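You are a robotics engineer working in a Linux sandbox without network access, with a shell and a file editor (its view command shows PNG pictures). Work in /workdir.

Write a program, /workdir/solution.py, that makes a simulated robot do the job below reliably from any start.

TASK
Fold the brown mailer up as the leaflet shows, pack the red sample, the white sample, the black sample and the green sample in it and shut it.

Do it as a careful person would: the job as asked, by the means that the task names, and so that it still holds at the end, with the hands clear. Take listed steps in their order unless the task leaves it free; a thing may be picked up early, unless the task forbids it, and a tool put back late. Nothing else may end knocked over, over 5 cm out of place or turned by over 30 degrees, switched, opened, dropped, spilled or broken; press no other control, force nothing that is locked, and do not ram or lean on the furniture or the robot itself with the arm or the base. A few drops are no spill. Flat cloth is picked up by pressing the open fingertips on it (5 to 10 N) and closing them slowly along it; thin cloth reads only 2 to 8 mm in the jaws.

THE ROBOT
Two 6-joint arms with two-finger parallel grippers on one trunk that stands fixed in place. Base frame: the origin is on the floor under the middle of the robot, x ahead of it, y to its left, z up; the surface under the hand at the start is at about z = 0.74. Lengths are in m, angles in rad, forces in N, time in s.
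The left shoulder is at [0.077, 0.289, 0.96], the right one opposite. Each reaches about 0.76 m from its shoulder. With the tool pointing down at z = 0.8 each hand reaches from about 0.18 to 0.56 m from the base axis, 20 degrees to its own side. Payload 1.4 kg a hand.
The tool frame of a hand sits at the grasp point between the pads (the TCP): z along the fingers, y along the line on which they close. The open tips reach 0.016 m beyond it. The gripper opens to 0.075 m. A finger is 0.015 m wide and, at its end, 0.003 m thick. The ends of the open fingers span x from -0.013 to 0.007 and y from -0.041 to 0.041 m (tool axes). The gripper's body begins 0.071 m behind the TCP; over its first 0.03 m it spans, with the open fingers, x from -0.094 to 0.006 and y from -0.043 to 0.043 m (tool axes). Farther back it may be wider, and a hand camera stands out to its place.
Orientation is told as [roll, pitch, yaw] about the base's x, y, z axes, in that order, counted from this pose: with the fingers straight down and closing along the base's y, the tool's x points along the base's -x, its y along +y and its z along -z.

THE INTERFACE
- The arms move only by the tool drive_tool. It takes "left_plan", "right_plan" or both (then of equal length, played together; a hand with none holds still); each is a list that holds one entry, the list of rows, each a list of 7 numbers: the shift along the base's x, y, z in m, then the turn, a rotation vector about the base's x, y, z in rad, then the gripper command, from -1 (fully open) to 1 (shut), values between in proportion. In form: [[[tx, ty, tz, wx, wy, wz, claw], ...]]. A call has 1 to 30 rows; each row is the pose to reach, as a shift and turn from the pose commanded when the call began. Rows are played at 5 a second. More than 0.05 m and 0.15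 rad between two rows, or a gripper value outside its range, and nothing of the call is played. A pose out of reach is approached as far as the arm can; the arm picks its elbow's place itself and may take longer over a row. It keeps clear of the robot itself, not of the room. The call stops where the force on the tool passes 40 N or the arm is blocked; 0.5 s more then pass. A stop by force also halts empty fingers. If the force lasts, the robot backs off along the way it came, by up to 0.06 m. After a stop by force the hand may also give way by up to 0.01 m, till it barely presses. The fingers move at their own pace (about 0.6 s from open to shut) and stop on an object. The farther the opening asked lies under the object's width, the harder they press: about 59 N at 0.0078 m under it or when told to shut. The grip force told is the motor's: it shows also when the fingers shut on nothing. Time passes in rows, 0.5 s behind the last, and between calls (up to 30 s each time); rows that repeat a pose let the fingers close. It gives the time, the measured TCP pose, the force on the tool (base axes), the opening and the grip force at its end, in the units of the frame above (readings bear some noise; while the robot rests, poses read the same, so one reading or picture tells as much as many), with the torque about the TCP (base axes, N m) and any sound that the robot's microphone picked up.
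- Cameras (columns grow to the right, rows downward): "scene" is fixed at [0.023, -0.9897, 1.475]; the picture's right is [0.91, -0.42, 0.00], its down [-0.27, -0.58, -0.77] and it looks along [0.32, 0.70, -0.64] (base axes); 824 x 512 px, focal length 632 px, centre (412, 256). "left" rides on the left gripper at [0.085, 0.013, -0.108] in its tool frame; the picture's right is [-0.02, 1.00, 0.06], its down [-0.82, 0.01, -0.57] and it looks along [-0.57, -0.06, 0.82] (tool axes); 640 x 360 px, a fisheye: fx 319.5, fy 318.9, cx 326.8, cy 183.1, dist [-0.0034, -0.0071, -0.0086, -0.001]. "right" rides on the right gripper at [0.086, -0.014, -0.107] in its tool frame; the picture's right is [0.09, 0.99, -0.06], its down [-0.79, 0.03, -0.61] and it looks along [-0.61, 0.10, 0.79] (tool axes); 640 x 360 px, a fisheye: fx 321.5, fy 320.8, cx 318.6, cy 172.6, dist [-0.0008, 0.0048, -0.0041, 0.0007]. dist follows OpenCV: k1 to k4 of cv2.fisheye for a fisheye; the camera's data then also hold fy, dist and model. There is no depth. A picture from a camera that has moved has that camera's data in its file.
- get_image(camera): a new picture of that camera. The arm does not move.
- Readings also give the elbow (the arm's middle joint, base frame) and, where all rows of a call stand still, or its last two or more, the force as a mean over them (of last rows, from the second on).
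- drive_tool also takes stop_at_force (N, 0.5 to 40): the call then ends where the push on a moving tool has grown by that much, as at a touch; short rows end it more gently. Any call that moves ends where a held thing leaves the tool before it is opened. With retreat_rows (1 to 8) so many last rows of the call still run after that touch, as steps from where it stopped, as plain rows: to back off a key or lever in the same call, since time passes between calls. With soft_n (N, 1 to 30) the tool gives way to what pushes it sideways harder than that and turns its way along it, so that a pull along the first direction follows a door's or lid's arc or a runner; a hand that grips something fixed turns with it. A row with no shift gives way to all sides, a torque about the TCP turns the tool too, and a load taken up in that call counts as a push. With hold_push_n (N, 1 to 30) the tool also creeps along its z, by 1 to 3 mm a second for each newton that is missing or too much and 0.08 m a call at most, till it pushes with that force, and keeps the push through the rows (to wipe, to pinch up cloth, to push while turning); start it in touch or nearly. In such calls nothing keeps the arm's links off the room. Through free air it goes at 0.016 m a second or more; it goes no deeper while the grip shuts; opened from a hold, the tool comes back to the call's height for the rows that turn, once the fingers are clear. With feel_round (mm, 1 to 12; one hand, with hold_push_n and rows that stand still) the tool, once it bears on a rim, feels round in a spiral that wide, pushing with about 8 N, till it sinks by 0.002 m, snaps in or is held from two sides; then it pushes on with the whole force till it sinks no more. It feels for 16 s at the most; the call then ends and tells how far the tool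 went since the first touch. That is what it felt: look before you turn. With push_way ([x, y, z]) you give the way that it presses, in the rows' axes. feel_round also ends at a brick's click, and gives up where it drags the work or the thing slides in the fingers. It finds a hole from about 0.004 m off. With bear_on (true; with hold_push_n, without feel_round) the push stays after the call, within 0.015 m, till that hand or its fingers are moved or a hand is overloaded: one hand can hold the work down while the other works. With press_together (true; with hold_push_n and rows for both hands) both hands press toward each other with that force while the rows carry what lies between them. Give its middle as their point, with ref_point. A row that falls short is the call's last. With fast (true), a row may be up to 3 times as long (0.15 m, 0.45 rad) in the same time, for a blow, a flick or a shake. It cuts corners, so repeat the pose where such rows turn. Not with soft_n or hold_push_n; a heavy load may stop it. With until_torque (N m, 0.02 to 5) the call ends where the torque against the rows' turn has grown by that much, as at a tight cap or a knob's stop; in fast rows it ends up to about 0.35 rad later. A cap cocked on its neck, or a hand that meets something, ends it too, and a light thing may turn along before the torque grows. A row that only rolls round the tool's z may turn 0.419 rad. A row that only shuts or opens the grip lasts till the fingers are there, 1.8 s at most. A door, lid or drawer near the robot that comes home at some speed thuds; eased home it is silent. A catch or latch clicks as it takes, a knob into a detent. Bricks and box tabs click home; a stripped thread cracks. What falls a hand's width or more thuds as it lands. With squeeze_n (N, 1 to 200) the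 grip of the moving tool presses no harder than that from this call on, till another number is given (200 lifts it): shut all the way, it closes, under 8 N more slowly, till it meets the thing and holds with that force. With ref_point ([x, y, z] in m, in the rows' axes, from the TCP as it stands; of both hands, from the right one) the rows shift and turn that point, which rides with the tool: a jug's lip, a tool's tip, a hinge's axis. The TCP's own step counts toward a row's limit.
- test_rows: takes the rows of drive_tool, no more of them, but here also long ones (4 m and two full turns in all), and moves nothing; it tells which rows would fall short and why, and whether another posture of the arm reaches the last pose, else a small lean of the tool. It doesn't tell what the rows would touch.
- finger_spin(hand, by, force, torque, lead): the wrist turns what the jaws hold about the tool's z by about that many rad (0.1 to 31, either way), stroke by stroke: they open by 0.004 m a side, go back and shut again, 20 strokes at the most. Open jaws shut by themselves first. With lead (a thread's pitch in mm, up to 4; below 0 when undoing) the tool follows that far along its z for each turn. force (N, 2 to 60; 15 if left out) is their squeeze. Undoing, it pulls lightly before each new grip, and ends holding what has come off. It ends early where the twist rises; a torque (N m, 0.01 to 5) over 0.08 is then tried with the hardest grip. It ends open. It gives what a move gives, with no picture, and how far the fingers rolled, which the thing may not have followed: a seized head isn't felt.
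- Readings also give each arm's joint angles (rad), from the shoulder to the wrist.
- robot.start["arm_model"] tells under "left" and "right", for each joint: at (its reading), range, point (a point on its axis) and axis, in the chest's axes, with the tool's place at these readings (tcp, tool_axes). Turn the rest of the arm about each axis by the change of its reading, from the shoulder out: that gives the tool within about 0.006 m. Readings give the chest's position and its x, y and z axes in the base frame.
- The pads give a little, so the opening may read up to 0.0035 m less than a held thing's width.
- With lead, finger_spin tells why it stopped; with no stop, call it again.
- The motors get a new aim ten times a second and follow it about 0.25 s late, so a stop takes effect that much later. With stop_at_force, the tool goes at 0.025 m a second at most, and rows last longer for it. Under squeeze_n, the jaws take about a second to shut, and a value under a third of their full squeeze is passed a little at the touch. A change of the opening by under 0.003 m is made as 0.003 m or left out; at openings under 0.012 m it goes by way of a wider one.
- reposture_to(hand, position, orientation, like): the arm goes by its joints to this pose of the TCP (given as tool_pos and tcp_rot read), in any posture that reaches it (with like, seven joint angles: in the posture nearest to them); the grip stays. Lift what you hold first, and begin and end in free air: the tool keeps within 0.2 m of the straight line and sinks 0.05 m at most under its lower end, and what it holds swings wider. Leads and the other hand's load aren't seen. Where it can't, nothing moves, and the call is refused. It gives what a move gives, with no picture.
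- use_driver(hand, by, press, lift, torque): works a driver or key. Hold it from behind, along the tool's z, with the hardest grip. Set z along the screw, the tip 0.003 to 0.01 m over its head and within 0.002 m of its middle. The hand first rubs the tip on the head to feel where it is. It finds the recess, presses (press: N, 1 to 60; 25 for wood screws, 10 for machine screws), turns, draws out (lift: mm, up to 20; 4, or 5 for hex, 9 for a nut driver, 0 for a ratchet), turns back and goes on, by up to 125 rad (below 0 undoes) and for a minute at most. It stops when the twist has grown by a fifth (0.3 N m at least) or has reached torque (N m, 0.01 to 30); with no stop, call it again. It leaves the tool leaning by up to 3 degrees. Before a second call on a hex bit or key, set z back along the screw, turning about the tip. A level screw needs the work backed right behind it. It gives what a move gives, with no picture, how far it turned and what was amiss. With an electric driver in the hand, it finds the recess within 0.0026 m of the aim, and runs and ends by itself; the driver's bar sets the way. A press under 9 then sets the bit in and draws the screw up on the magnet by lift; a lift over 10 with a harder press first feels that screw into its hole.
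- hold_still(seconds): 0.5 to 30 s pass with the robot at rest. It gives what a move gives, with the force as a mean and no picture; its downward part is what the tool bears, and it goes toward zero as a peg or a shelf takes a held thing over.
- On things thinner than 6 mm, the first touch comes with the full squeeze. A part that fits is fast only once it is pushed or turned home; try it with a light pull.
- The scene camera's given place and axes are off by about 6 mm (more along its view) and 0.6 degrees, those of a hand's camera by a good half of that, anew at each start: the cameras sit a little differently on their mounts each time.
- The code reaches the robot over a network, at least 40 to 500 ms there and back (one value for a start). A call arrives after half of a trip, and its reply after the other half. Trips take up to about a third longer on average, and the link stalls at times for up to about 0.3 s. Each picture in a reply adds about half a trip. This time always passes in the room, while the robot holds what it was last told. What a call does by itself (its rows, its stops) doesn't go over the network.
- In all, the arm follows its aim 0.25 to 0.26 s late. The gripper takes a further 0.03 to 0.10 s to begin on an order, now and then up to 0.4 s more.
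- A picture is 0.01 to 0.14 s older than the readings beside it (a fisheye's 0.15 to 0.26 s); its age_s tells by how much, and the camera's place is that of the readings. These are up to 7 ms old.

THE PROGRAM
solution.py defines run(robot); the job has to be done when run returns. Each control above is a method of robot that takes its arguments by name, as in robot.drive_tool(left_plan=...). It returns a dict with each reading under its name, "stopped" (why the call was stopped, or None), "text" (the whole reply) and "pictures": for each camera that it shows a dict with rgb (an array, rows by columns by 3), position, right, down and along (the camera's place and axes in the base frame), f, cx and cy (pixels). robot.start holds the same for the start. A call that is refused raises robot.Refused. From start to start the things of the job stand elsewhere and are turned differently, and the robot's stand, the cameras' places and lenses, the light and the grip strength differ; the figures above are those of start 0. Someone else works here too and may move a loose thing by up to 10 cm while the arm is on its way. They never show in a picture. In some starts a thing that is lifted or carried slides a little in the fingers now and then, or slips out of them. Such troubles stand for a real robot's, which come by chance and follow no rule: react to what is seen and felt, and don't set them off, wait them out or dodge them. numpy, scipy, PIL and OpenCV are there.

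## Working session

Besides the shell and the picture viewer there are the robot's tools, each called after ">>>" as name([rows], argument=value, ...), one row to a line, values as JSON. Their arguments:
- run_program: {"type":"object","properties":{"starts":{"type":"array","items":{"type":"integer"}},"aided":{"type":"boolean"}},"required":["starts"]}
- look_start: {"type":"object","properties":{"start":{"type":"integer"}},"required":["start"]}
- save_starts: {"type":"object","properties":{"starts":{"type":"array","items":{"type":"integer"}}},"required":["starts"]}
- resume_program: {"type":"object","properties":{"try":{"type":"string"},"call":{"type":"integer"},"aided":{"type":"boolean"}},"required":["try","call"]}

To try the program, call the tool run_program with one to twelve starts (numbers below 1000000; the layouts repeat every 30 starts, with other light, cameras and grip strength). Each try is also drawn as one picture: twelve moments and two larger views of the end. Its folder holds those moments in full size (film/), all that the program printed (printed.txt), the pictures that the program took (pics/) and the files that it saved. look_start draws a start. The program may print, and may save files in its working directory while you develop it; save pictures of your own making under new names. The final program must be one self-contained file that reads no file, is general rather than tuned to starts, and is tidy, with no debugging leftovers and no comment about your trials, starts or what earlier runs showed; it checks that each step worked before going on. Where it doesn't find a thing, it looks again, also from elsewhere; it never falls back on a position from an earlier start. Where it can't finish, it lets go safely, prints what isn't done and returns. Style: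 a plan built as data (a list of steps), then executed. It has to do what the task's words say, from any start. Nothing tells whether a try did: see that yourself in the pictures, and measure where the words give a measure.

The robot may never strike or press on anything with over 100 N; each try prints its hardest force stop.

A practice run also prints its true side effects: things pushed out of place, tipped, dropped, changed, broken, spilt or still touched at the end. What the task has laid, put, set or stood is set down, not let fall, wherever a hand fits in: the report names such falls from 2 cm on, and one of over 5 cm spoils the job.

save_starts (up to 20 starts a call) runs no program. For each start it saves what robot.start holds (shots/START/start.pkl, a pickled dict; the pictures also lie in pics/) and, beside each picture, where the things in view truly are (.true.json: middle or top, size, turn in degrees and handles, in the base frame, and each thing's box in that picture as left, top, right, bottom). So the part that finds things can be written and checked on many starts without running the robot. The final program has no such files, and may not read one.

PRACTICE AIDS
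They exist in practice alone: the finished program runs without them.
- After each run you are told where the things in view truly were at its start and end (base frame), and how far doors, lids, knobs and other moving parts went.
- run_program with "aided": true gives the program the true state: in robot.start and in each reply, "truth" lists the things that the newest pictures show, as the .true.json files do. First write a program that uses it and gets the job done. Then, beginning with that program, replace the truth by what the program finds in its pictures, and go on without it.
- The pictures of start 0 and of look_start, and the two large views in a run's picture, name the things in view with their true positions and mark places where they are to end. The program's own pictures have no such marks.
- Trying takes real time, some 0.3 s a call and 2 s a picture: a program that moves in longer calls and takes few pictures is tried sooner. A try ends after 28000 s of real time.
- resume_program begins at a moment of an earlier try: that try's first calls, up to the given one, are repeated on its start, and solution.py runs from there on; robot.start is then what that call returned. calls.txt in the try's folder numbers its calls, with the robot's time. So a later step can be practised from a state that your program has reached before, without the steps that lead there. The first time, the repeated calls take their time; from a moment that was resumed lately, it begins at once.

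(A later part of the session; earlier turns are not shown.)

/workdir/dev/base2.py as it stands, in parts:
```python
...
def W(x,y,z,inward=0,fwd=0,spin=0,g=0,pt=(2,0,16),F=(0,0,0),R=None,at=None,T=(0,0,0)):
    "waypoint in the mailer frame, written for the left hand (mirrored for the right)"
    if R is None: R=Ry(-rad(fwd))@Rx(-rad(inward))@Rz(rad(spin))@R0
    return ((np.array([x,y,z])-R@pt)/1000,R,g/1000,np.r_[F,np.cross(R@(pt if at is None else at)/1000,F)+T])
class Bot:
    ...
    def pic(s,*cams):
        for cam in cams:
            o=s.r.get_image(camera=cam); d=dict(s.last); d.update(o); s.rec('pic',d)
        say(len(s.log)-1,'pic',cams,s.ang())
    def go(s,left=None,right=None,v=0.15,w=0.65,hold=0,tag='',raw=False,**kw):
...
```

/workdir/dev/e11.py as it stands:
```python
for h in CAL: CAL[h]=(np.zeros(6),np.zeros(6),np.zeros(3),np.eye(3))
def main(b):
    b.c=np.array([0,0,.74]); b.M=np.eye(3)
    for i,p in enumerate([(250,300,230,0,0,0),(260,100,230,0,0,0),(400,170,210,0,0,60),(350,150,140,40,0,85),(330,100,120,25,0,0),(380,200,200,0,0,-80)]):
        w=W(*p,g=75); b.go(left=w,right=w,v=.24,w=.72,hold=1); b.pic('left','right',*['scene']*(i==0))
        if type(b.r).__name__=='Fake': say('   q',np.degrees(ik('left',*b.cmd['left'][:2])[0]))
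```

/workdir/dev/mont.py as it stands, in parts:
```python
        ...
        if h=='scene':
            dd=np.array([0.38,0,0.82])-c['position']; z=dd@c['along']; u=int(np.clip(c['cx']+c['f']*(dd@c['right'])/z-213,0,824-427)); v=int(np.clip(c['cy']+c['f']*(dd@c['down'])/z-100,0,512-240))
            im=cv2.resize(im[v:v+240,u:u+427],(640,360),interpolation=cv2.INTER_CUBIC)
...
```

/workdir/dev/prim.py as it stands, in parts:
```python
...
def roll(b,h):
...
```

View /workdir/tmp/a.png

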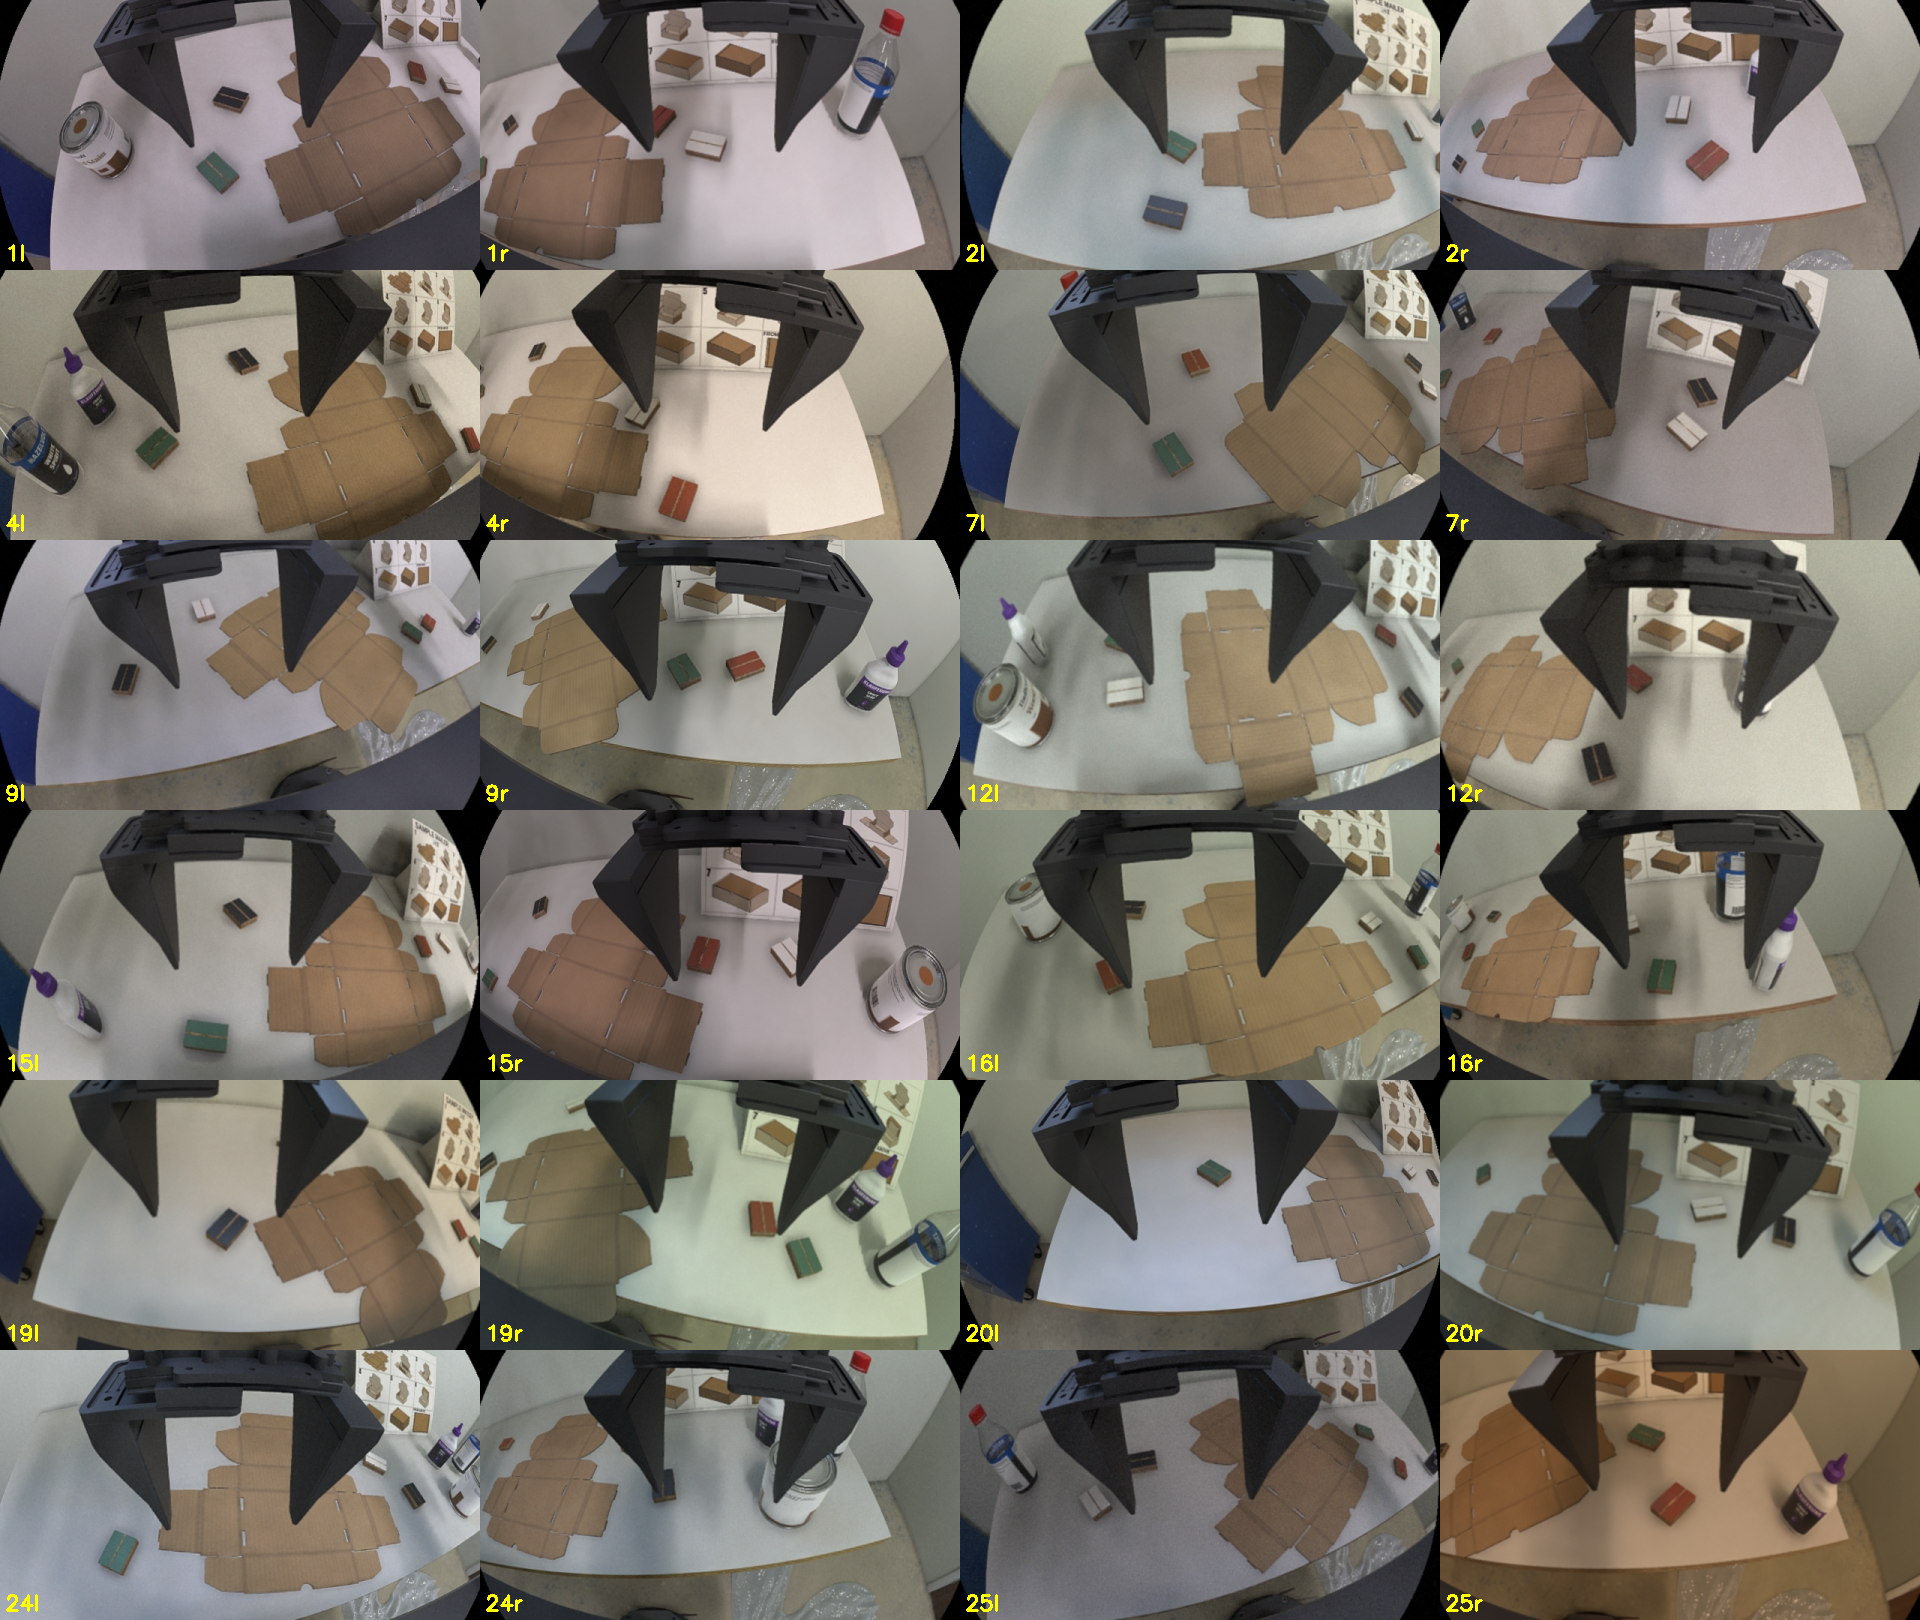

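```bash
cd /workdir && cat > dev/e12.py <<'E'
def main(b):
    b.go(right=W(-40,250,200,g=75))
    for i,(g,inw,fwd,F) in enumerate([(0,0,0,5),(75,0,0,6),(40,0,25,6),(0,25,0,5),(0,0,25,5),(0,0,-15,5)]):
        P=lambda y,z,f=0,fy=0: W(0,y,z,inw,fwd,g=g,F=(0,fy,-f)); d=40*(-1)**i
        b.go(left=[P(40,50),P(40,10),P(40,3),P(40,2,F)]); b.go(left=[P(40+d,2,F,.45*F*np.sign(d))],v=.05,tag='drag %s'%((g,inw,fwd,F),)); b.go(left=[P(40+d,2),P(40+d,120)]); b.pic('left')
    P=lambda s,z,f=0: W(40,40,z,0,0,s,g=75,F=(0,0,-f))
    b.go(left=[P(0,50),P(0,10),P(0,3),P(0,2,8)]); b.go(left=[P(-20,2,8)],w=.3,tag='spin'); b.go(left=[P(-20,2),P(0,120)]); b.pic('left')
E
dev/mk dev/e12.py
```

```text
LIMIT left [399.5  33.8 812.9] [-32.   77.3  22.   96.3   7.3 -30. ] -0.09 -0.15
LIMIT left [399.1  23.8 764.9] [-33.   82.6  22.   90.8   7.5 -31. ] 0.00 -0.05
23 t35 drag (0, 0, -15, 5) l(11 -11 -11|0) 
LIMIT left [398.1  -6.2 764.9] [-35.8  87.   13.2  94.9   8.2 -33.7] -0.11 -0.11
25 pic ('left',) 
LIMIT left [410.5   6.7 860. ] [-34.5  75.8  13.2 102.    5.3 -33. ] -0.19 -0.22
27 t41 spin l(-1 -1 -1|75) 
LIMIT left [435.4  32.5 884. ] [-32.2  67.1  21.9  93.6  -0.1 -31.2] -0.05 -0.10
29 pic ('left',) 
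```

>>> run_program(starts=[8], aided=true)

```text
start 8: the program ran to its end; ended at 42 s after 29 calls; force stops 0; side effects: none; picture: runs/050_start8/film.png
truly, at the start (base frame, m): brown mailer middle [0.391, -0.007, 0.748], turned -92.0 degrees; red sample middle [0.28, 0.346, 0.756], turned 0.0 degrees; brown mailer inside top [0.395, -0.007, 0.75], turned -92.0 degrees; white sample middle [0.41, -0.377, 0.756], turned -148.0 degrees; black sample middle [0.283, -0.264, 0.756], turned 177.0 degrees; green sample middle [0.507, 0.285, 0.756], turned -67.0 degrees; brown mailer left front ear middle [0.302, 0.125, 0.748], turned to -0.0 degrees (shut 90.0, open 0.0); brown mailer right front ear middle [0.293, -0.132, 0.748], turned to -0.0 degrees (shut 90.0, open 0.0); brown mailer right outer wall middle [0.387, -0.142, 0.748], turned to 0.0 degrees (shut 90.0, open 0.0); brown mailer right wall top middle [0.386, -0.176, 0.748], turned to 0.0 degrees (shut 90.0, open 0.0); brown mailer left outer wall middle [0.396, 0.128, 0.748], turned to 0.0 degrees (shut 90.0, open 0.0); brown mailer left wall top middle [0.397, 0.163, 0.748], turned to 0.0 degrees (shut 90.0, open 0.0); brown mailer right inner wall middle [0.385, -0.211, 0.748], turned to 0.0 degrees (shut 90.0, open 0.0); brown mailer left inner wall middle [0.398, 0.197, 0.748], turned to 0.0 degrees (shut 90.0, open 0.0); brown mailer front wall middle [0.296, -0.003, 0.748], turned to 0.0 degrees (shut 90.0, open 0.0); brown mailer right back ear middle [0.481, -0.138, 0.748], turned to 0.0 degrees (shut 90.0, open 0.0)
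truly, at the end (base frame, m): brown mailer middle [0.398, -0.015, 0.748], turned -94.0 degrees; red sample middle [0.28, 0.346, 0.756], turned 0.0 degrees; brown mailer inside top [0.402, -0.015, 0.75], turned -94.0 degrees; white sample middle [0.41, -0.377, 0.756], turned -148.0 degrees; black sample middle [0.283, -0.264, 0.756], turned 177.0 degrees; green sample middle [0.507, 0.285, 0.756], turned -67.0 degrees; brown mailer back wall middle [0.493, -0.022, 0.748], turned to -0.0 degrees (shut 90.0, open 0.0); brown mailer left back ear middle [0.502, 0.106, 0.748], turned to 0.1 degrees (shut 90.0, open 0.0); brown mailer left outer wall middle [0.408, 0.12, 0.748], turned to 0.0 degrees (shut 90.0, open 0.0); brown mailer lid middle [0.587, -0.029, 0.748], turned to 0.0 degrees (shut 90.0, open 0.0); brown mailer left wall top middle [0.411, 0.155, 0.748], turned to 0.0 degrees (shut 90.0, open 0.0); brown mailer front wall middle [0.303, -0.007, 0.748], turned to 0.0 degrees (shut 90.0, open 0.0); brown mailer left lid wing middle [0.597, 0.086, 0.748], turned to 0.0 degrees (shut 90.0, open 0.0); brown mailer right back ear middle [0.482, -0.15, 0.748], turned to 0.0 degrees (shut 90.0, open 0.0); brown mailer left front ear middle [0.314, 0.121, 0.748], turned to 0.0 degrees (shut 90.0, open 0.0); brown mailer right outer wall middle [0.388, -0.149, 0.748], turned to 0.0 degrees (shut 90.0, open 0.0)
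truly, parts that move: brown mailer left front ear turns from 90 (shut) to 0 (open) degrees: -0 at the start, -0 to -0 on the way, 0 at the end; brown mailer right front ear turns from 90 (shut) to 0 (open) degrees: -0 at the start, -0 to -0 on the way, 0 at the end; brown mailer right outer wall turns from 90 (shut) to 0 (open) degrees: 0 at the start, 0 to 0 on the way, 0 at the end; brown mailer right wall top turns from 90 (shut) to 0 (open) degrees: 0 at the start, 0 to 0 on the way, 0 at the end; brown mailer left outer wall turns from 90 (shut) to 0 (open) degrees: 0 at the start, 0 to 0 on the way, 0 at the end; brown mailer left wall top turns from 90 (shut) to 0 (open) degrees: 0 at the start, 0 to 0 on the way, 0 at the end; brown mailer right inner wall turns from 90 (shut) to 0 (open) degrees: 0 at the start, 0 to 0 on the way, 0 at the end; brown mailer left inner wall turns from 90 (shut) to 0 (open) degrees: 0 at the start, 0 to 0 on the way, 0 at the end
```

```bash
cd /workdir && dev/o >/dev/null; cat $(ls -dt runs/*/ | head -1)out.txt
```

```text
3 t6 drag (0, 0, 0, 5) l(4 -1 -1|0) @[0.392, 0.018, 0.748] -94.0 0
5 pic ('left',) @[0.392, 0.019, 0.748] -94.0 0
7 t12 drag (75, 0, 0, 6) l(2 -3 -1|75) @[0.392, -0.008, 0.748] -92.0 0
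9 pic ('left',) 
11 t17 drag (40, 0, 25, 6) l(1 -0 1|39) @[0.394, 0.017, 0.748] -94.0 0
13 pic ('left',) @[0.394, 0.019, 0.748] -94.0 0
15 t23 drag (0, 25, 0, 5) l(0 -1 -0|0) @[0.394, -0.011, 0.748] -93.0 0
17 pic ('left',) @[0.394, -0.012, 0.748] -93.0 0
19 t28 drag (0, 0, 25, 5) l(1 -3 1|0) @[0.397, 0.011, 0.748] -95.0 0
21 pic ('left',) 
LIMIT left [398.5  32.8 812.9] [-32.1  76.8  23.   95.8   7.3 -30.1] -0.08 -0.14
LIMIT left [397.8  12.8 764.9] [-34.1  86.9  13.2  95.2   7.8 -32. ] -0.07 -0.06
23 t34 drag (0, 0, -15, 5) l(-1 4 -2|0) @[0.399, -0.015, 0.748] -94.0 0
LIMIT left [397.1  -7.2 764.9] [-35.9  87.   13.2  94.8   8.2 -33.8] -0.11 -0.11
25 pic ('left',) @[0.399, -0.016, 0.748] -94.0 0
LIMIT left [409.5   5.7 860. ] [-34.7  75.8  13.2 102.    5.3 -33.2] -0.19 -0.22
27 t40 spin l(1 -3 -2|75) @[0.398, -0.015, 0.748] -94.0 0
LIMIT left [434.4  31.5 884. ] [-32.4  66.7  22.7  93.2  -0.1 -31.3] -0.04 -0.10
29 pic ('left',) 
```

```bash
cd /workdir && mkdir -p src
cat > src/00_head.py <<'E'
"""Fold a flat mailer into a box, pack four samples in it and shut it.

The job is the list of steps that make_plan() returns, at the end of this file.
Lengths are in mm, angles in degrees, forces in N and torques in N mm; a pose is a 4 x 4 matrix.
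The mailer's frame has its origin in the middle of the floor panel, x toward the lid and z up.
Moves on the mailer are written for the left hand and mirrored for the right one.
"""
from collections import namedtuple
from functools import partial

import cv2
import numpy as np
from numpy.linalg import inv, norm, solve
from scipy import ndimage

# ---------------------------------------------------------------- geometry


def cos(angle):
    return np.cos(np.radians(angle))


def sin(angle):
    return np.sin(np.radians(angle))


def atan(y, x):
    return np.degrees(np.arctan2(y, x))


def wrap(angle, period=360):
    return (angle + period / 2) % period - period / 2


def shift(x=0, y=0, z=0):
    pose = np.eye(4)
    pose[:3, 3] = x, y, z
    return pose


def turn(x=0, y=0, z=0):
    """The pose that turns by this rotation vector."""
    pose = np.eye(4)
    pose[:3, :3] = cv2.Rodrigues(np.radians([x, y, z]))[0]
    return pose


def turn_of(pose):
    return np.degrees(cv2.Rodrigues(pose[:3, :3].copy())[0].ravel())


def nudge(six):
    return shift(*six[:3]) @ turn(*six[3:])


def change(first, second):
    """The shift and the turn, in the outer axes, that lead from one pose to another."""
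    return np.r_[second[:3, 3] - first[:3, 3], turn_of(second @ inv(first))]


def between(first, second, share):
    step = change(first, second) * share
    pose = turn(*step[3:]) @ first
    pose[:3, 3] = first[:3, 3] + step[:3]
    return pose


def carry(pose, points):
    return np.asarray(points) @ pose[:3, :3].T + pose[:3, 3]


def lay_out(spots, points):
    """The points of a thing for each of many spots (x, y, yaw) on the table."""
    x, y, yaw = np.atleast_2d(spots).T[:, :, None]
    u, v, w = np.moveaxis(np.asarray(points, float), -1, 0)
    return np.stack([x + cos(yaw) * u - sin(yaw) * v, y + sin(yaw) * u + cos(yaw) * v, 0 * x + w], -1)


def grid(*axes):
    return np.stack(np.meshgrid(*axes, indexing="ij"), -1).reshape(-1, len(axes)).astype(float)


def climb(score, spots, step, rounds):
    """The spot with the highest score, sought ever more finely round the best of the given ones."""
    around = grid(*[(-1, 0, 1)] * 3) * step
    for finer in 0.6 ** np.arange(rounds + 1):
        scores = np.concatenate([score(part) for part in np.array_split(spots, 1 + len(spots) // 2000)])
        best = spots[np.argsort(-scores)[:max(3, int(24 * finer))]]
        spots = (best[:, None] + around * finer).reshape(-1, 3)
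    return best[0], scores.max()


E
cat > src/10_arm.py <<'E'
# ---------------------------------------------------------------- the arms

SIDE = {"left": 1, "right": -1}
OTHER = {"left": "right", "right": "left"}
DOWN = np.diag([-1.0, 1, -1, 1])
UPPER_ARM, FOREARM, ELBOW_BEND, WRIST = 264, 252.2, 13.76, 74
WRIST_TO_TOOL = shift(44, 0, 166.7)
JOINT_RANGE = np.array([(-143, 143), (-88, 118), (2, 175), (-88, 88), (-88, 88), (-118, 118)]).T
JOINT_MIDDLE = np.array([0, 40, 86, 40, 0, 0])
JOINT_STIFFNESS = np.radians([80e3, 80e3, 80e3, 10e3, 10e3, 10e3])
JOINT_LAG = np.array([0.27, 0.27, 0.27, 0.3, 0.25, 0.3])
WIDEST = 75
TIP = (2, 0, 16)


def arm_base(hand):
    return shift(60, 300 * SIDE[hand], 960)


def links(hand, joints):
    """The poses of the six joints and of the tool."""
    poses = [arm_base(hand) @ turn(z=joints[0])]
    for link in (shift(x=20) @ turn(y=joints[1]),
                 shift(z=UPPER_ARM) @ turn(y=joints[2] - ELBOW_BEND),
                 shift(z=FOREARM) @ turn(y=joints[3] + ELBOW_BEND),
                 shift(z=WRIST) @ turn(x=joints[4]),
                 turn(z=joints[5]),
                 WRIST_TO_TOOL):
        poses.append(poses[-1] @ link)
    return poses


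def joints_for(hand, pose):
    """The joint angles for a pose of the tool, and about how many degrees they have to spare."""
    wrist = inv(arm_base(hand)) @ pose @ inv(WRIST_TO_TOOL)
    swing = atan(wrist[1, 3], wrist[0, 3])
    wrist = turn(z=-swing) @ wrist
    pitch = atan(wrist[0, 2], wrist[2, 2]) % 360
    out, up = wrist[0, 3] - 20 - WRIST * sin(pitch), wrist[2, 3] - WRIST * cos(pitch)
    bend = (out ** 2 + up ** 2 - UPPER_ARM ** 2 - FOREARM ** 2) / (2 * UPPER_ARM * FOREARM)
    bend = np.degrees(np.arccos(np.clip(bend, -1, 1)))
    shoulder = atan(out, up) - atan(FOREARM * sin(bend), UPPER_ARM + FOREARM * cos(bend))
    elbow = bend + ELBOW_BEND
    joints = np.array([swing, shoulder, elbow, pitch - shoulder - elbow,
                       atan(-wrist[1, 2], norm(wrist[1, :2])), atan(wrist[1, 0], wrist[1, 1])])
    stretch = (UPPER_ARM + FOREARM - np.hypot(out, up)) / 2
    return joints, min(*(joints - JOINT_RANGE[0]), *(JOINT_RANGE[1] - joints), stretch)


def joint_torques(hand, joints, wrench):
    *poses, tool = links(hand, joints)
    return np.array([pose[:3, axis] @ (np.cross(tool[:3, 3] - pose[:3, 3], wrench[:3]) + wrench[3:])
                     for pose, axis in zip(poses, (2, 1, 1, 1, 0, 2))])


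def hand_balls(gap):
    """Balls (x, y, z, radius) that cover a hand, in its tool frame; the last two are the camera."""
    balls = []
    for z in range(12, -70, -9):
        half = 1.5 + 0.1 * (16 - z)
        back = np.interp(z, (-50, -47, -39, -22, 0, 16), (-93, -75, -55, -33, -13, -2))
        for x in np.linspace(3, back + 4, int(-back / 10) + 2):
            balls += [(x, side * (gap / 2 + half), z, np.hypot(half, 5)) for side in (1, -1)]
    balls += [(x, y, -78, 13) for x in np.linspace(-86, -2, 6) for y in np.linspace(-40, 40, 5)]
    balls += [(-44, 0, z, 31) for z in (-110, -130, -150, -175)]
    return np.array(balls + [(10, 0, -123, 16), (40, 0, -123, 16), (87, -9, -117, 27), (87, 9, -117, 27)])


def arm_balls(hand, pose, gap):
    """Balls that cover a hand and its arm."""
    _, shoulder, elbow, wrist, knuckle = links(hand, joints_for(hand, pose)[0])[:5]
    balls = hand_balls(gap)
    balls[:, :3] = carry(pose, balls[:, :3])
    bones = ((shoulder, elbow, 9), (elbow, wrist, 9), (wrist, knuckle, 3), (knuckle, knuckle @ shift(x=-65), 3))
    arm = [(*point, 40) for a, b, count in bones for point in np.linspace(a[:3, 3], b[:3, 3], count)]
    return np.r_[arm, balls]


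E
cat > src/20_mailer.py <<'E'
# ---------------------------------------------------------------- the mailer and the samples

CARD = 3
SAMPLE = np.array([62, 42, 18])
COLOURS = ("red", "white", "black", "green")
Panel = namedtuple("Panel", "parent hinge outward corners")


def cut_blank():
    """The panels of the flat blank. Each hangs on its parent by a crease through the point hinge."""
    def whole(half):
        return half + [(x, -y) for x, y in reversed(half)]

    panels = {
        "floor": Panel(None, None, None, whole([(-64, 103.2), (64, 103.2)])),
        "front": Panel("floor", (-64, 0), (-1, 0), whole([(-126.4, 100), (-64, 100)])),
        "back": Panel("floor", (64, 0), (1, 0), whole([(64, 100), (127.2, 100)])),
        "lid": Panel("back", (127.2, 0), (1, 0), whole([(127.2, 92), (251.5, 92)])),
        "flap": Panel("lid", (251.5, 0), (1, 0), whole([(251.5, 88), (293, 87), (303, 83), (308, 72)])),
    }
    for hand, side in SIDE.items():
        for name, parent, corners in (
                ("front ear", "front", [(-124.5, 100), (-121.5, 133), (-110, 159.7), (-67, 159.7), (-66, 100)]),
                ("back ear", "back", [(66, 100), (67, 159.7), (110, 159.7), (121.5, 133), (124.5, 100)]),
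                ("outer", "floor", [(-64.5, 103.2), (-64.5, 166.2), (64.5, 166.2), (64.5, 103.2)]),
                ("top", f"{hand} outer", [(-60.5, 166.2), (-60.5, 173.1), (60.5, 173.1), (60.5, 166.2)]),
                ("inner", f"{hand} top", [(-60.5, 173.1), (-58.5, 233.2), (-45, 233.2), (-45, 236.1), (-22, 236.1),
                                          (-22, 233.2), (22, 233.2), (22, 236.1), (45, 236.1), (45, 233.2),
                                          (58.5, 233.2), (60.5, 173.1)]),
                ("wing", "lid", [(129, 92), (131, 103), (138.5, 114), (148, 124), (163, 135), (182, 145.7),
                                 (226.5, 145.7), (244, 92)])):
            panels[f"{hand} {name}"] = Panel(parent, (0, side * corners[0][1]), (0, side),
                                             [(x, side * y) for x, y in corners])
    return panels


def trace(corners):
    """Points all round a panel, the way its edge runs at each, and their distance from a corner."""
    rows = []
    for a, b in zip(np.array(corners), np.roll(corners, -1, 0)):
        length = norm(b - a)
        for along in np.linspace(0, length, int(length / 5) + 1, endpoint=False):
            rows.append([*(a + (b - a) * along / length), 0, *((b - a) / length), 0, min(along, length - along)])
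    rows = np.array(rows)
    return rows[:, :3], rows[:, 3:6], rows[:, 6]


PANELS = cut_blank()
EDGES = {name: trace(panel.corners) for name, panel in PANELS.items()}


def panel_poses(folds):
    """Where the folds (panel: angle at its crease) take each panel from its place in the flat blank."""
    poses = {"floor": np.eye(4)}
    for name, (parent, hinge, outward, _) in PANELS.items():
        if parent:
            angle = folds.get(name, 0)
            bend = turn(outward[1] * angle, -outward[0] * angle)
            poses[name] = poses[parent] @ shift(*hinge) @ bend @ shift(-hinge[0], -hinge[1])
    return poses


def card_points(folds, pitch):
    """Points spread evenly over the card."""
    flat = grid(np.arange(-120, 310, pitch), np.r_[-np.arange(pitch, 234, pitch), np.arange(0, 234, pitch)], [0])
    points = []
    for name, pose in panel_poses(folds).items():
        outline = np.float32(PANELS[name].corners)
        points.append(carry(pose, flat[[cv2.pointPolygonTest(outline, (x, y), False) > 0 for x, y, _ in flat]]))
    return np.vstack(points)


E
cat > src/30_eyes.py <<'E'
# ---------------------------------------------------------------- pictures


class View:
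    """One picture. Its camera's true pose, and with it the robot's outline, are filled in by Eyes."""

    def __init__(self, camera, picture, joints, gaps):
        self.camera, self.joints, self.gaps = camera, joints, gaps
        self.rgb = cv2.GaussianBlur(np.float32(picture["rgb"]), (0, 0), 0.8) + 4
        self.focal = np.array([picture["f"], picture.get("fy") or picture["f"]])
        self.centre = np.array([picture["cx"], picture["cy"]])
        self.fisheye = picture["dist"] if picture.get("model") == "fisheye" else None
        self.pose = shift(*np.multiply(picture["position"], 1000))
        left, _, right = np.linalg.svd(np.transpose([picture["right"], picture["down"], picture["along"]]))
        self.pose[:3, :3] = left @ right
        self.mount = inv(links(camera, joints[camera])[-1]) @ self.pose if camera in SIDE else self.pose
        self.slack = np.zeros(6)
        self.clear = self.tint = self.card = None

    def pixels(self, local):
        """Where points, given in the camera's own frame, fall in the picture."""
        if self.fisheye is None:
            return self.centre + self.focal * local[..., :2] / np.maximum(local[..., 2:], 1)
        radius = np.hypot(local[..., :1], local[..., 1:2]) + 1e-9
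        angle = np.minimum(np.arctan2(radius, local[..., 2:]), 1.4)
        bent = angle * np.polyval([*self.fisheye[::-1], 1], angle ** 2)
        return self.centre + self.focal * local[..., :2] * (bent / radius)

    def project(self, points):
        return self.pixels(carry(inv(self.pose), points))

    def read(self, image, points):
        """The image's values at these points of the room, 0 outside the picture."""
        where = np.float32(self.project(points))
        return cv2.remap(image, where if where.ndim == 3 else where[None], None, cv2.INTER_LINEAR)

    def hide(self, balls):
        """Mark what the robot covers, and the dark corners of a fisheye."""
        clear = np.ones(self.rgb.shape[:2], np.uint8)
        if self.fisheye is not None:
            clear = cv2.circle(0 * clear, np.int32(self.centre).tolist(), int(0.96 * self.focal[0]), 1, -1)
        ring = np.arange(0, 360, 30)[:, None]
        for middle, radius in zip(carry(inv(self.pose), balls[:, :3]), balls[:, 3]):
            if middle[2] > 0 and norm(middle) > 1.05 * radius:
                axes = np.linalg.svd(middle[None])[2] * radius / np.sqrt(1 - radius ** 2 / (middle @ middle))
                cv2.fillPoly(clear, [np.int32(self.pixels(middle + cos(ring) * axes[1] + sin(ring) * axes[2]))], 0)
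        self.clear = np.float32(clear)

    def balance(self, white):
        """Express the colours against the table's: brightness, warmth and greenness, all as logarithms."""
        red, green, blue = np.moveaxis(np.log(self.rgb / np.float32(white)), -1, 0)
        self.tint = np.dstack([green, red - blue, green - (red + blue) / 2])
        self.card = np.clip((red - blue - 0.28) / 0.1, -1, 1) * np.clip((green + 1.7) / 0.4, 0, 1) * self.clear

    def silhouette(self, mailer, folds, names=PANELS):
        mask = np.zeros(self.rgb.shape[:2], np.uint8)
        for name, pose in panel_poses(folds).items():
            for face in (-CARD / 2, CARD / 2) if name in names else ():
                outline = self.project(carry(mailer @ pose @ shift(z=face), EDGES[name][0]))
                cv2.fillPoly(mask, [np.int32(np.clip(outline, -3000, 3000) * 8)], 1, shift=3)
        return np.float32(mask)

    def outline(self, mailer, folds, names):
        """The points of these panels that bound the mailer in the picture, and the outward way at each."""
        points, ways = [], []
        for name, pose in panel_poses(folds).items():
            if name in names:
                edge, way, corner = EDGES[name]
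                points.append([carry(pose @ shift(z=face), edge[corner > 3]) for face in (-CARD / 2, CARD / 2)])
                ways.append(way[corner > 3] @ pose[:3, :3].T)
        points, ways = np.tile(np.concatenate(points, 1), (1, 2, 1)), np.vstack(ways)
        spots = self.project(carry(mailer, points))
        along = self.project(carry(mailer, points[0] + np.r_[ways, -ways])) - spots[0]
        outward = along[:, ::-1] * (1, -1) / (norm(along, axis=1, keepdims=True) + 1e-9)
        outer = ((spots * outward).sum(-1).argmax(0), np.arange(len(outward)))
        points, spots = points[outer], spots[outer]
        covered = profile(self.silhouette(mailer, folds), spots, outward, [-4, -2, 2, 3.5, 5]) > 0.5
        keep = (covered == (True, True, False, False, False)).all(1)
        return points[keep], spots[keep], outward[keep]

    def card_edges(self, spots, outward, span):
        """How far outward of each spot the card ends, in pixels, and whether it ends within the span."""
        steps = np.arange(-span - 5, span + 5.1, 0.5)
        blue, warmth, clear = (profile(image, spots, outward, steps)
                               for image in (self.rgb[..., 2], self.tint[..., 1], self.clear))
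        inner, outer = np.s_[:, 2:-18], np.s_[:, 18:-2]
        slope = blue[:, 11:-9] - blue[:, 9:-11]
        likely = (warmth[inner] - warmth[outer] > 0.2) & (blue[outer] > 1.2 * blue[inner])
        strength = slope * likely * (clear[inner] * clear[outer] > 0.9)
        rows, peak = np.arange(len(spots)), 1 + strength[:, 1:-1].argmax(1)
        before, at, after = (slope[rows, peak + step] for step in (-1, 0, 1))
        fine = np.clip(0.25 * (before - after) / np.minimum(before - 2 * at + after, -1e-6), -0.5, 0.5)
        return steps[10 + peak] + fine, (strength[rows, peak] > 2.5) & (at >= np.maximum(before, after))


def profile(image, spots, ways, steps):
    """The image's values along a line through each spot."""
    where = spots[:, None] + ways[:, None] * np.asarray(steps)[:, None]
    return ndimage.map_coordinates(image, [where[..., 1], where[..., 0]], order=1)


def slopes(function, values, which):
    """The derivatives of a function by some of its values."""
    steps, base = 0.01 * np.eye(len(values)), function(values)
    result = np.zeros((len(base), len(values)))
    for index in which:
        result[:, index] = (function(values + steps[index]) - base) / 0.01
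    return result


def fingertip(brightness, guess):
    """The pixel at which the dark finger near this guess ends."""
    corner = np.int32(guess) - (25, 22)
    patch = brightness[corner[1]:corner[1] + 50, corner[0]:corner[0] + 50]
    patch = cv2.resize(patch, None, fx=4, fy=4, interpolation=cv2.INTER_CUBIC)
    level = (np.percentile(patch[-30:], 15) + np.percentile(patch[:40], 30)) / 2
    for _ in range(2):
        blobs = ndimage.label(patch < level)[0]
        rows, columns = np.nonzero(blobs == 1 + np.bincount(blobs[-1], minlength=2)[1:].argmax())
        end = rows < rows.min() + 12
        column, row = columns[end].mean(), rows[end].mean() - 6.5
        level = ndimage.map_coordinates(patch, [[row - 15, row + 23], [column] * 2], order=1, mode="nearest").mean()
    return corner + (np.array([column, row]) + 0.5) / 4 - 0.5


class Eyes:
    """Keeps the mailer's place and the errors of the arms and cameras fitted to the pictures.

    The flat blank serves as the gauge. Each arm has 24 errors: the offsets and the gains of its
    joints, and a shift and turn each of its base and of its camera.
    """
    PART = {"left": np.arange(24), "right": np.arange(24, 48), "scene": np.arange(48, 54)}
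    SPOT, HEIGHT = np.arange(54, 57), 57

    def __init__(self):
        arm = [0.6, 0.6, 0.6, 2.3, 2.3, 2.3] + [0.7] * 6 + [5, 5, 5, 0.5, 0.5, 0.3] + [4, 4, 4, 0.35, 0.35, 0.35]
        self.doubt = np.diag(np.square(arm + arm + [6, 6, 15, 0.6, 0.6, 0.6] + [50, 50, 20, 10]))
        self.state = np.r_[np.zeros(57), 742]
        self.white = {}

    @property
    def spot(self):
        return self.state[self.SPOT]

    @property
    def table(self):
        return self.state[self.HEIGHT] - CARD / 2

    def mailer(self, state=None):
        x, y, yaw, z = (self.state if state is None else state)[-4:]
        return shift(x, y, z) @ turn(z=yaw)

    def tool(self, hand, joints, state=None):
        """Where the tool truly is when the joints read like this."""
        offsets, gains, base, _ = (self.state if state is None else state)[self.PART[hand]].reshape(4, 6)
        joints = joints + offsets + gains / 100 * (joints - JOINT_MIDDLE)
        return arm_base(hand) @ nudge(base) @ inv(arm_base(hand)) @ links(hand, joints)[-1]

    def joints(self, hand, pose):
        """How the joints read when the tool truly has this pose, and what they have to spare."""
        offsets, gains, base, _ = self.state[self.PART[hand]].reshape(4, 6)
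        joints, spare = joints_for(hand, arm_base(hand) @ inv(arm_base(hand) @ nudge(base)) @ pose)
        return joints - offsets - gains / 100 * (joints - JOINT_MIDDLE), spare

    def camera(self, view, state):
        on_mount = view.mount @ nudge(state[self.PART[view.camera][-6:]])
        return self.tool(view.camera, view.joints[view.camera], state) @ on_mount if view.camera in SIDE else on_mount

    def develop(self, views):
        """Give the views their true poses, mask the robot and take the colour cast out."""
        for view in views:
            view.pose = self.camera(view, self.state) @ nudge(view.slack)
            balls = {hand: arm_balls(hand, self.tool(hand, view.joints[hand]), view.gaps[hand]) for hand in SIDE}
            view.hide(np.vstack([some[:-2] if hand == view.camera else some + (0, 0, 0, 8)
                                 for hand, some in balls.items()]))
        top = grid(np.arange(320, 680, 8), np.arange(-500, 500, 8), [self.table])
        for camera in {view.camera for view in views} - set(self.white):
            seen = np.vstack([view.read(view.rgb, top)[view.read(view.clear, top) > 0.99]
                              for view in views if view.camera == camera])
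            self.white[camera] = np.median(seen[seen[:, 2] >= np.percentile(seen[:, 2], 75)], 0)
        for view in views:
            view.balance(self.white[view.camera])

    def fit_mounts(self, views):
        """Correct the place of each hand's camera by where it sees its own open fingertips."""
        for hand in SIDE:
            own = [view for view in views if view.camera == hand]
            view, mount = own[0], self.PART[hand][-6:]
            tips = [(7.5, side * (np.mean([each.gaps[hand] for each in own]) / 2 + 1.5), 15) for side in (1, -1)]

            def expected(state):
                return view.pixels(carry(inv(view.mount @ nudge(state[mount])), tips)).ravel()

            brightness = np.median([each.rgb.max(2) for each in own], 0)
            seen = np.ravel([fingertip(brightness, guess) for guess in expected(self.state).reshape(2, 2)])
            start = self.state.copy()
            for _ in range(3):
                slope = slopes(expected, self.state, mount)
                gain = self.doubt @ slope.T @ inv(slope @ self.doubt @ slope.T + 0.6 ** 2 * np.eye(4))
                self.state = start + gain @ (seen - expected(self.state) + slope @ (self.state - start))
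            self.doubt -= gain @ slope @ self.doubt

    def seek(self, views, folds, spots, step):
        """Put the mailer at that of the spots where its shape best matches the brown in the views."""
        inside = card_points(folds, 38)
        hull = cv2.convexHull(np.float32(inside[:, :2]))[:, 0]
        rim = trace(hull)[0][::6]
        outside = rim + 45 * (rim - rim.mean(0)) / norm(rim - rim.mean(0), axis=1, keepdims=True)

        def score(some):
            on, off = (lay_out(some, points + (0, 0, self.table)) for points in (inside, outside))
            return sum(view.read(view.card, on).mean(1) - 0.3 * view.read(view.card, off).mean(1) for view in views)

        self.state[self.SPOT] = climb(score, spots, step, 4)[0]

    def fit(self, views, folds, names=PANELS, spans=(16, 10, 6, 4, 3), learn=False):
        """Fit the mailer's outline to the views; with learn, fit the errors of the arms as well.

        Returns the share of the outline in view that was found where it should be.
        """
        free = np.arange(len(self.state)) if learn else self.SPOT
        start, doubt = self.state.copy(), self.doubt.copy()
        doubt[self.SPOT, self.SPOT] += np.square([30, 30, 10])
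        looseness = np.diag(1 / np.square([1.2, 1.2, 1.2, 0.25, 0.25, 0.25]))
        for span in spans:
            weight = inv(doubt)
            pull = weight @ (start - self.state)
            terms, hits, wanted = [], 0, 0
            for view in views:
                view.pose = self.camera(view, self.state) @ nudge(view.slack)
                points, spots, outward = view.outline(self.mailer(), folds, names)
                miss, found = view.card_edges(spots, outward, span)
                local = carry(inv(view.pose) @ self.mailer(), points)
                by_camera = slopes(lambda six: (view.pixels(carry(inv(nudge(six)), local)) * outward).sum(1),
                                   np.zeros(6), range(6))
                back = inv(self.camera(view, self.state)) @ self.mailer()
                by_state = slopes(lambda state: change(np.eye(4), back @ inv(self.mailer(state)) @ self.camera(view, state)),
                                  self.state, np.intersect1d(free, [*self.PART[view.camera], *self.SPOT, self.HEIGHT]))
                trust = by_camera.T * found / ((span / 4) ** 2 + miss ** 2)
                stiff = trust @ by_camera
                push = trust @ miss + stiff @ view.slack
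                give = inv(stiff + looseness * (1 if view.camera in SIDE else 400))
                weight += by_state.T @ (stiff - stiff @ give @ stiff) @ by_state
                pull += by_state.T @ (push - stiff @ give @ push)
                terms.append((give @ push, give @ stiff @ by_state))
                hits += np.sum(found & (abs(miss) < 1.5))
                wanted += np.sum(profile(view.clear, spots, outward, [-4, 4]).min(1) > 0.9)
            step = np.zeros(len(start))
            step[free] = solve(weight[np.ix_(free, free)], pull[free])
            self.state += step
            for view, (slack, relief) in zip(views, terms):
                view.slack = slack - relief @ step
        share = hits / max(wanted, 60)
        if learn and share > 0.6:
            self.doubt = inv(weight)
        elif learn:
            self.state = start
        self.develop(views)
        return share


E
cat > dev/load.py <<'E'
import sys,glob,pickle,time,os
os.chdir('/workdir')
for f in sorted(glob.glob('/workdir/src/[0-9]*.py')): exec(compile(open(f).read(),f,'exec'))
np.set_printoptions(precision=1,suppress=True,linewidth=200)
def readpose(d,h):
    r,p,y=np.degrees(d[h+'_tcp_rot']); return shift(*np.multiply(d[h+'_tool_pos'],1000))@turn(z=y)@turn(y=p)@turn(x=r)@DOWN
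def oldviews(path):
    L=pickle.load(open(path+'/log.pkl','rb')); V=[]; T={}
    for d in L:
        for t in d.get('truth',[]): T[t['name']]=t
        if d['tag']=='pic':
            for c,p in d['pictures'].items(): V.append(View(c,p,{h:joints_for(h,readpose(d,h))[0] for h in SIDE},{h:d[h+'_opening']*1000 for h in SIDE}))
    return V,T
def sheet(ims,cols,w,path='tmp/a.png'):
    ims=[cv2.resize(np.uint8(np.clip(i,0,255)),(w,int(w*ims[0].shape[0]/ims[0].shape[1])),interpolation=cv2.INTER_AREA) for i in ims]; ims+=[ims[0]*0]*(-len(ims)%cols)
    cv2.imwrite(path,np.vstack([np.hstack(ims[i:i+cols]) for i in range(0,len(ims),cols)])[...,::-1])
SURV=(1,2,4,7,9,12,15,16,19,20,24,25)
E
cat > tmp/t1.py <<'E'
exec(open('/workdir/dev/load.py').read())
for s in SURV:
    V,T=oldviews(f'runs/049_start{s}'); e=Eyes(); t0=time.time(); e.fit_mounts(V); e.develop(V); t1=time.time()
    e.seek(V[:5],{},grid(np.arange(220,600,25),np.arange(-300,301,25),np.arange(-180,180,12)),(12,12,6)); c=e.spot; t2=time.time()
    sh=e.fit(V,{},spans=(40,30,20,12,8,5,3,3),learn=True); t3=time.time(); m=T['brown mailer']; tr=np.r_[np.multiply(m['centre'][:2],1000),m['yaw']+90]
    print(s,'%.1f %.1f %.1f'%(t1-t0,t2-t1,t3-t2),'share %.2f'%sh,wrap(c-tr),wrap(e.spot-tr),'dz %.1f'%(e.state[57]-m['centre'][2]*1000),'slack',np.std([v.slack for v in V],0)*[1,1,1,10,10,10],e.state[3:6],e.state[27:30])
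    pickle.dump((e.state,e.doubt,[v.slack for v in V]),open(f'tmp/s{s}.pkl','wb'))
E
python tmp/t1.py
```

```text
1 0.4 0.6 1.4 share 0.91 [  3.  -25.5  -0.1] [-2.8  3.5  0.3] dz 1.8 slack [0.7 0.5 0.4 1.  1.3 0.5] [ 2.1 -2.3 -0.1] [-1.8 -2.4 -1.6]
2 0.3 0.5 1.4 share 0.95 [  2.4 -20.2  -1.3] [ 2.3 -0.9 -0.5] dz 1.3 slack [0.7 0.4 0.3 0.6 1.2 0.4] [-0.5 -1.3 -3.2] [-1.  -2.1 -2.1]
4 0.3 0.4 1.4 share 0.90 [-7.8 -1.6 -0.4] [ 6.6 -1.4 -0.4] dz 0.7 slack [0.6 0.4 0.5 0.8 1.4 0.4] [-1.9  1.4  1.9] [-1.  -0.5  2. ]
7 0.3 0.5 1.5 share 0.81 [ 13.  -11.    2.4] [ 0.4 -2.4 -0.1] dz 0.0 slack [0.5 0.3 0.5 1.1 1.2 0.7] [ 1.  -0.3  0.3] [-1.8  3.2 -1.4]
9 0.3 0.5 1.4 share 0.85 [27.   5.8  0.9] [-16.1   1.9  -0.5] dz 2.6 slack [0.5 0.2 0.5 1.  1.4 0.7] [ 3.  -0.3  2.6] [ 4.2 -0.9 -1.7]
12 0.3 0.5 1.4 share 0.95 [10.4 -3.4 -1.7] [-2.3  1.9 -0.2] dz -0.6 slack [0.6 0.4 0.3 0.9 1.2 0.4] [2.1 0.4 3.5] [-2.1  0.   1. ]
15 0.3 0.5 1.4 share 0.93 [36.3 21.2  0.9] [-13.5  -2.3   0.4] dz 1.6 slack [0.7 0.3 0.6 1.  1.3 0.5] [2.2 0.6 1.1] [ 5.3  1.4 -1.4]
16 0.3 0.4 1.3 share 0.86 [-3.6 -2.5 -0.9] [ 5.  -1.8  0.1] dz -1.0 slack [0.8 0.5 0.4 0.9 1.4 0.7] [-1.  -0.3 -1. ] [-1.8 -0.4 -1.4]
19 0.3 0.5 1.4 share 0.16 [-11.1  71.7  90.8] [-11.1  71.7  90.8] dz -6.0 slack [0.7 0.5 0.7 2.3 2.3 1.3] [0. 0. 0.] [0. 0. 0.]
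20 0.3 0.4 1.4 share 0.92 [1.1 1.4 1.6] [-3.2  0.3  0.1] dz 1.9 slack [0.8 0.5 0.4 1.  1.2 0.8] [-1.4 -0.8  1. ] [3.4 0.6 2.2]
24 0.3 0.4 1.3 share 0.93 [11.   6.4 -1.7] [-6.   1.8  0.8] dz 1.1 slack [0.7 0.3 0.5 0.9 1.4 0.8] [ 2.4  1.4 -0.4] [-0.7 -3.5  2.1]
25 0.3 0.5 1.4 share 0.93 [32.3 -5.6  3.9] [-9.3  2.   0.9] dz 2.5 slack [0.7 0.5 0.6 1.2 1.5 0.5] [3.5 0.1 2. ] [ 0.4  1.  -0.5]
```

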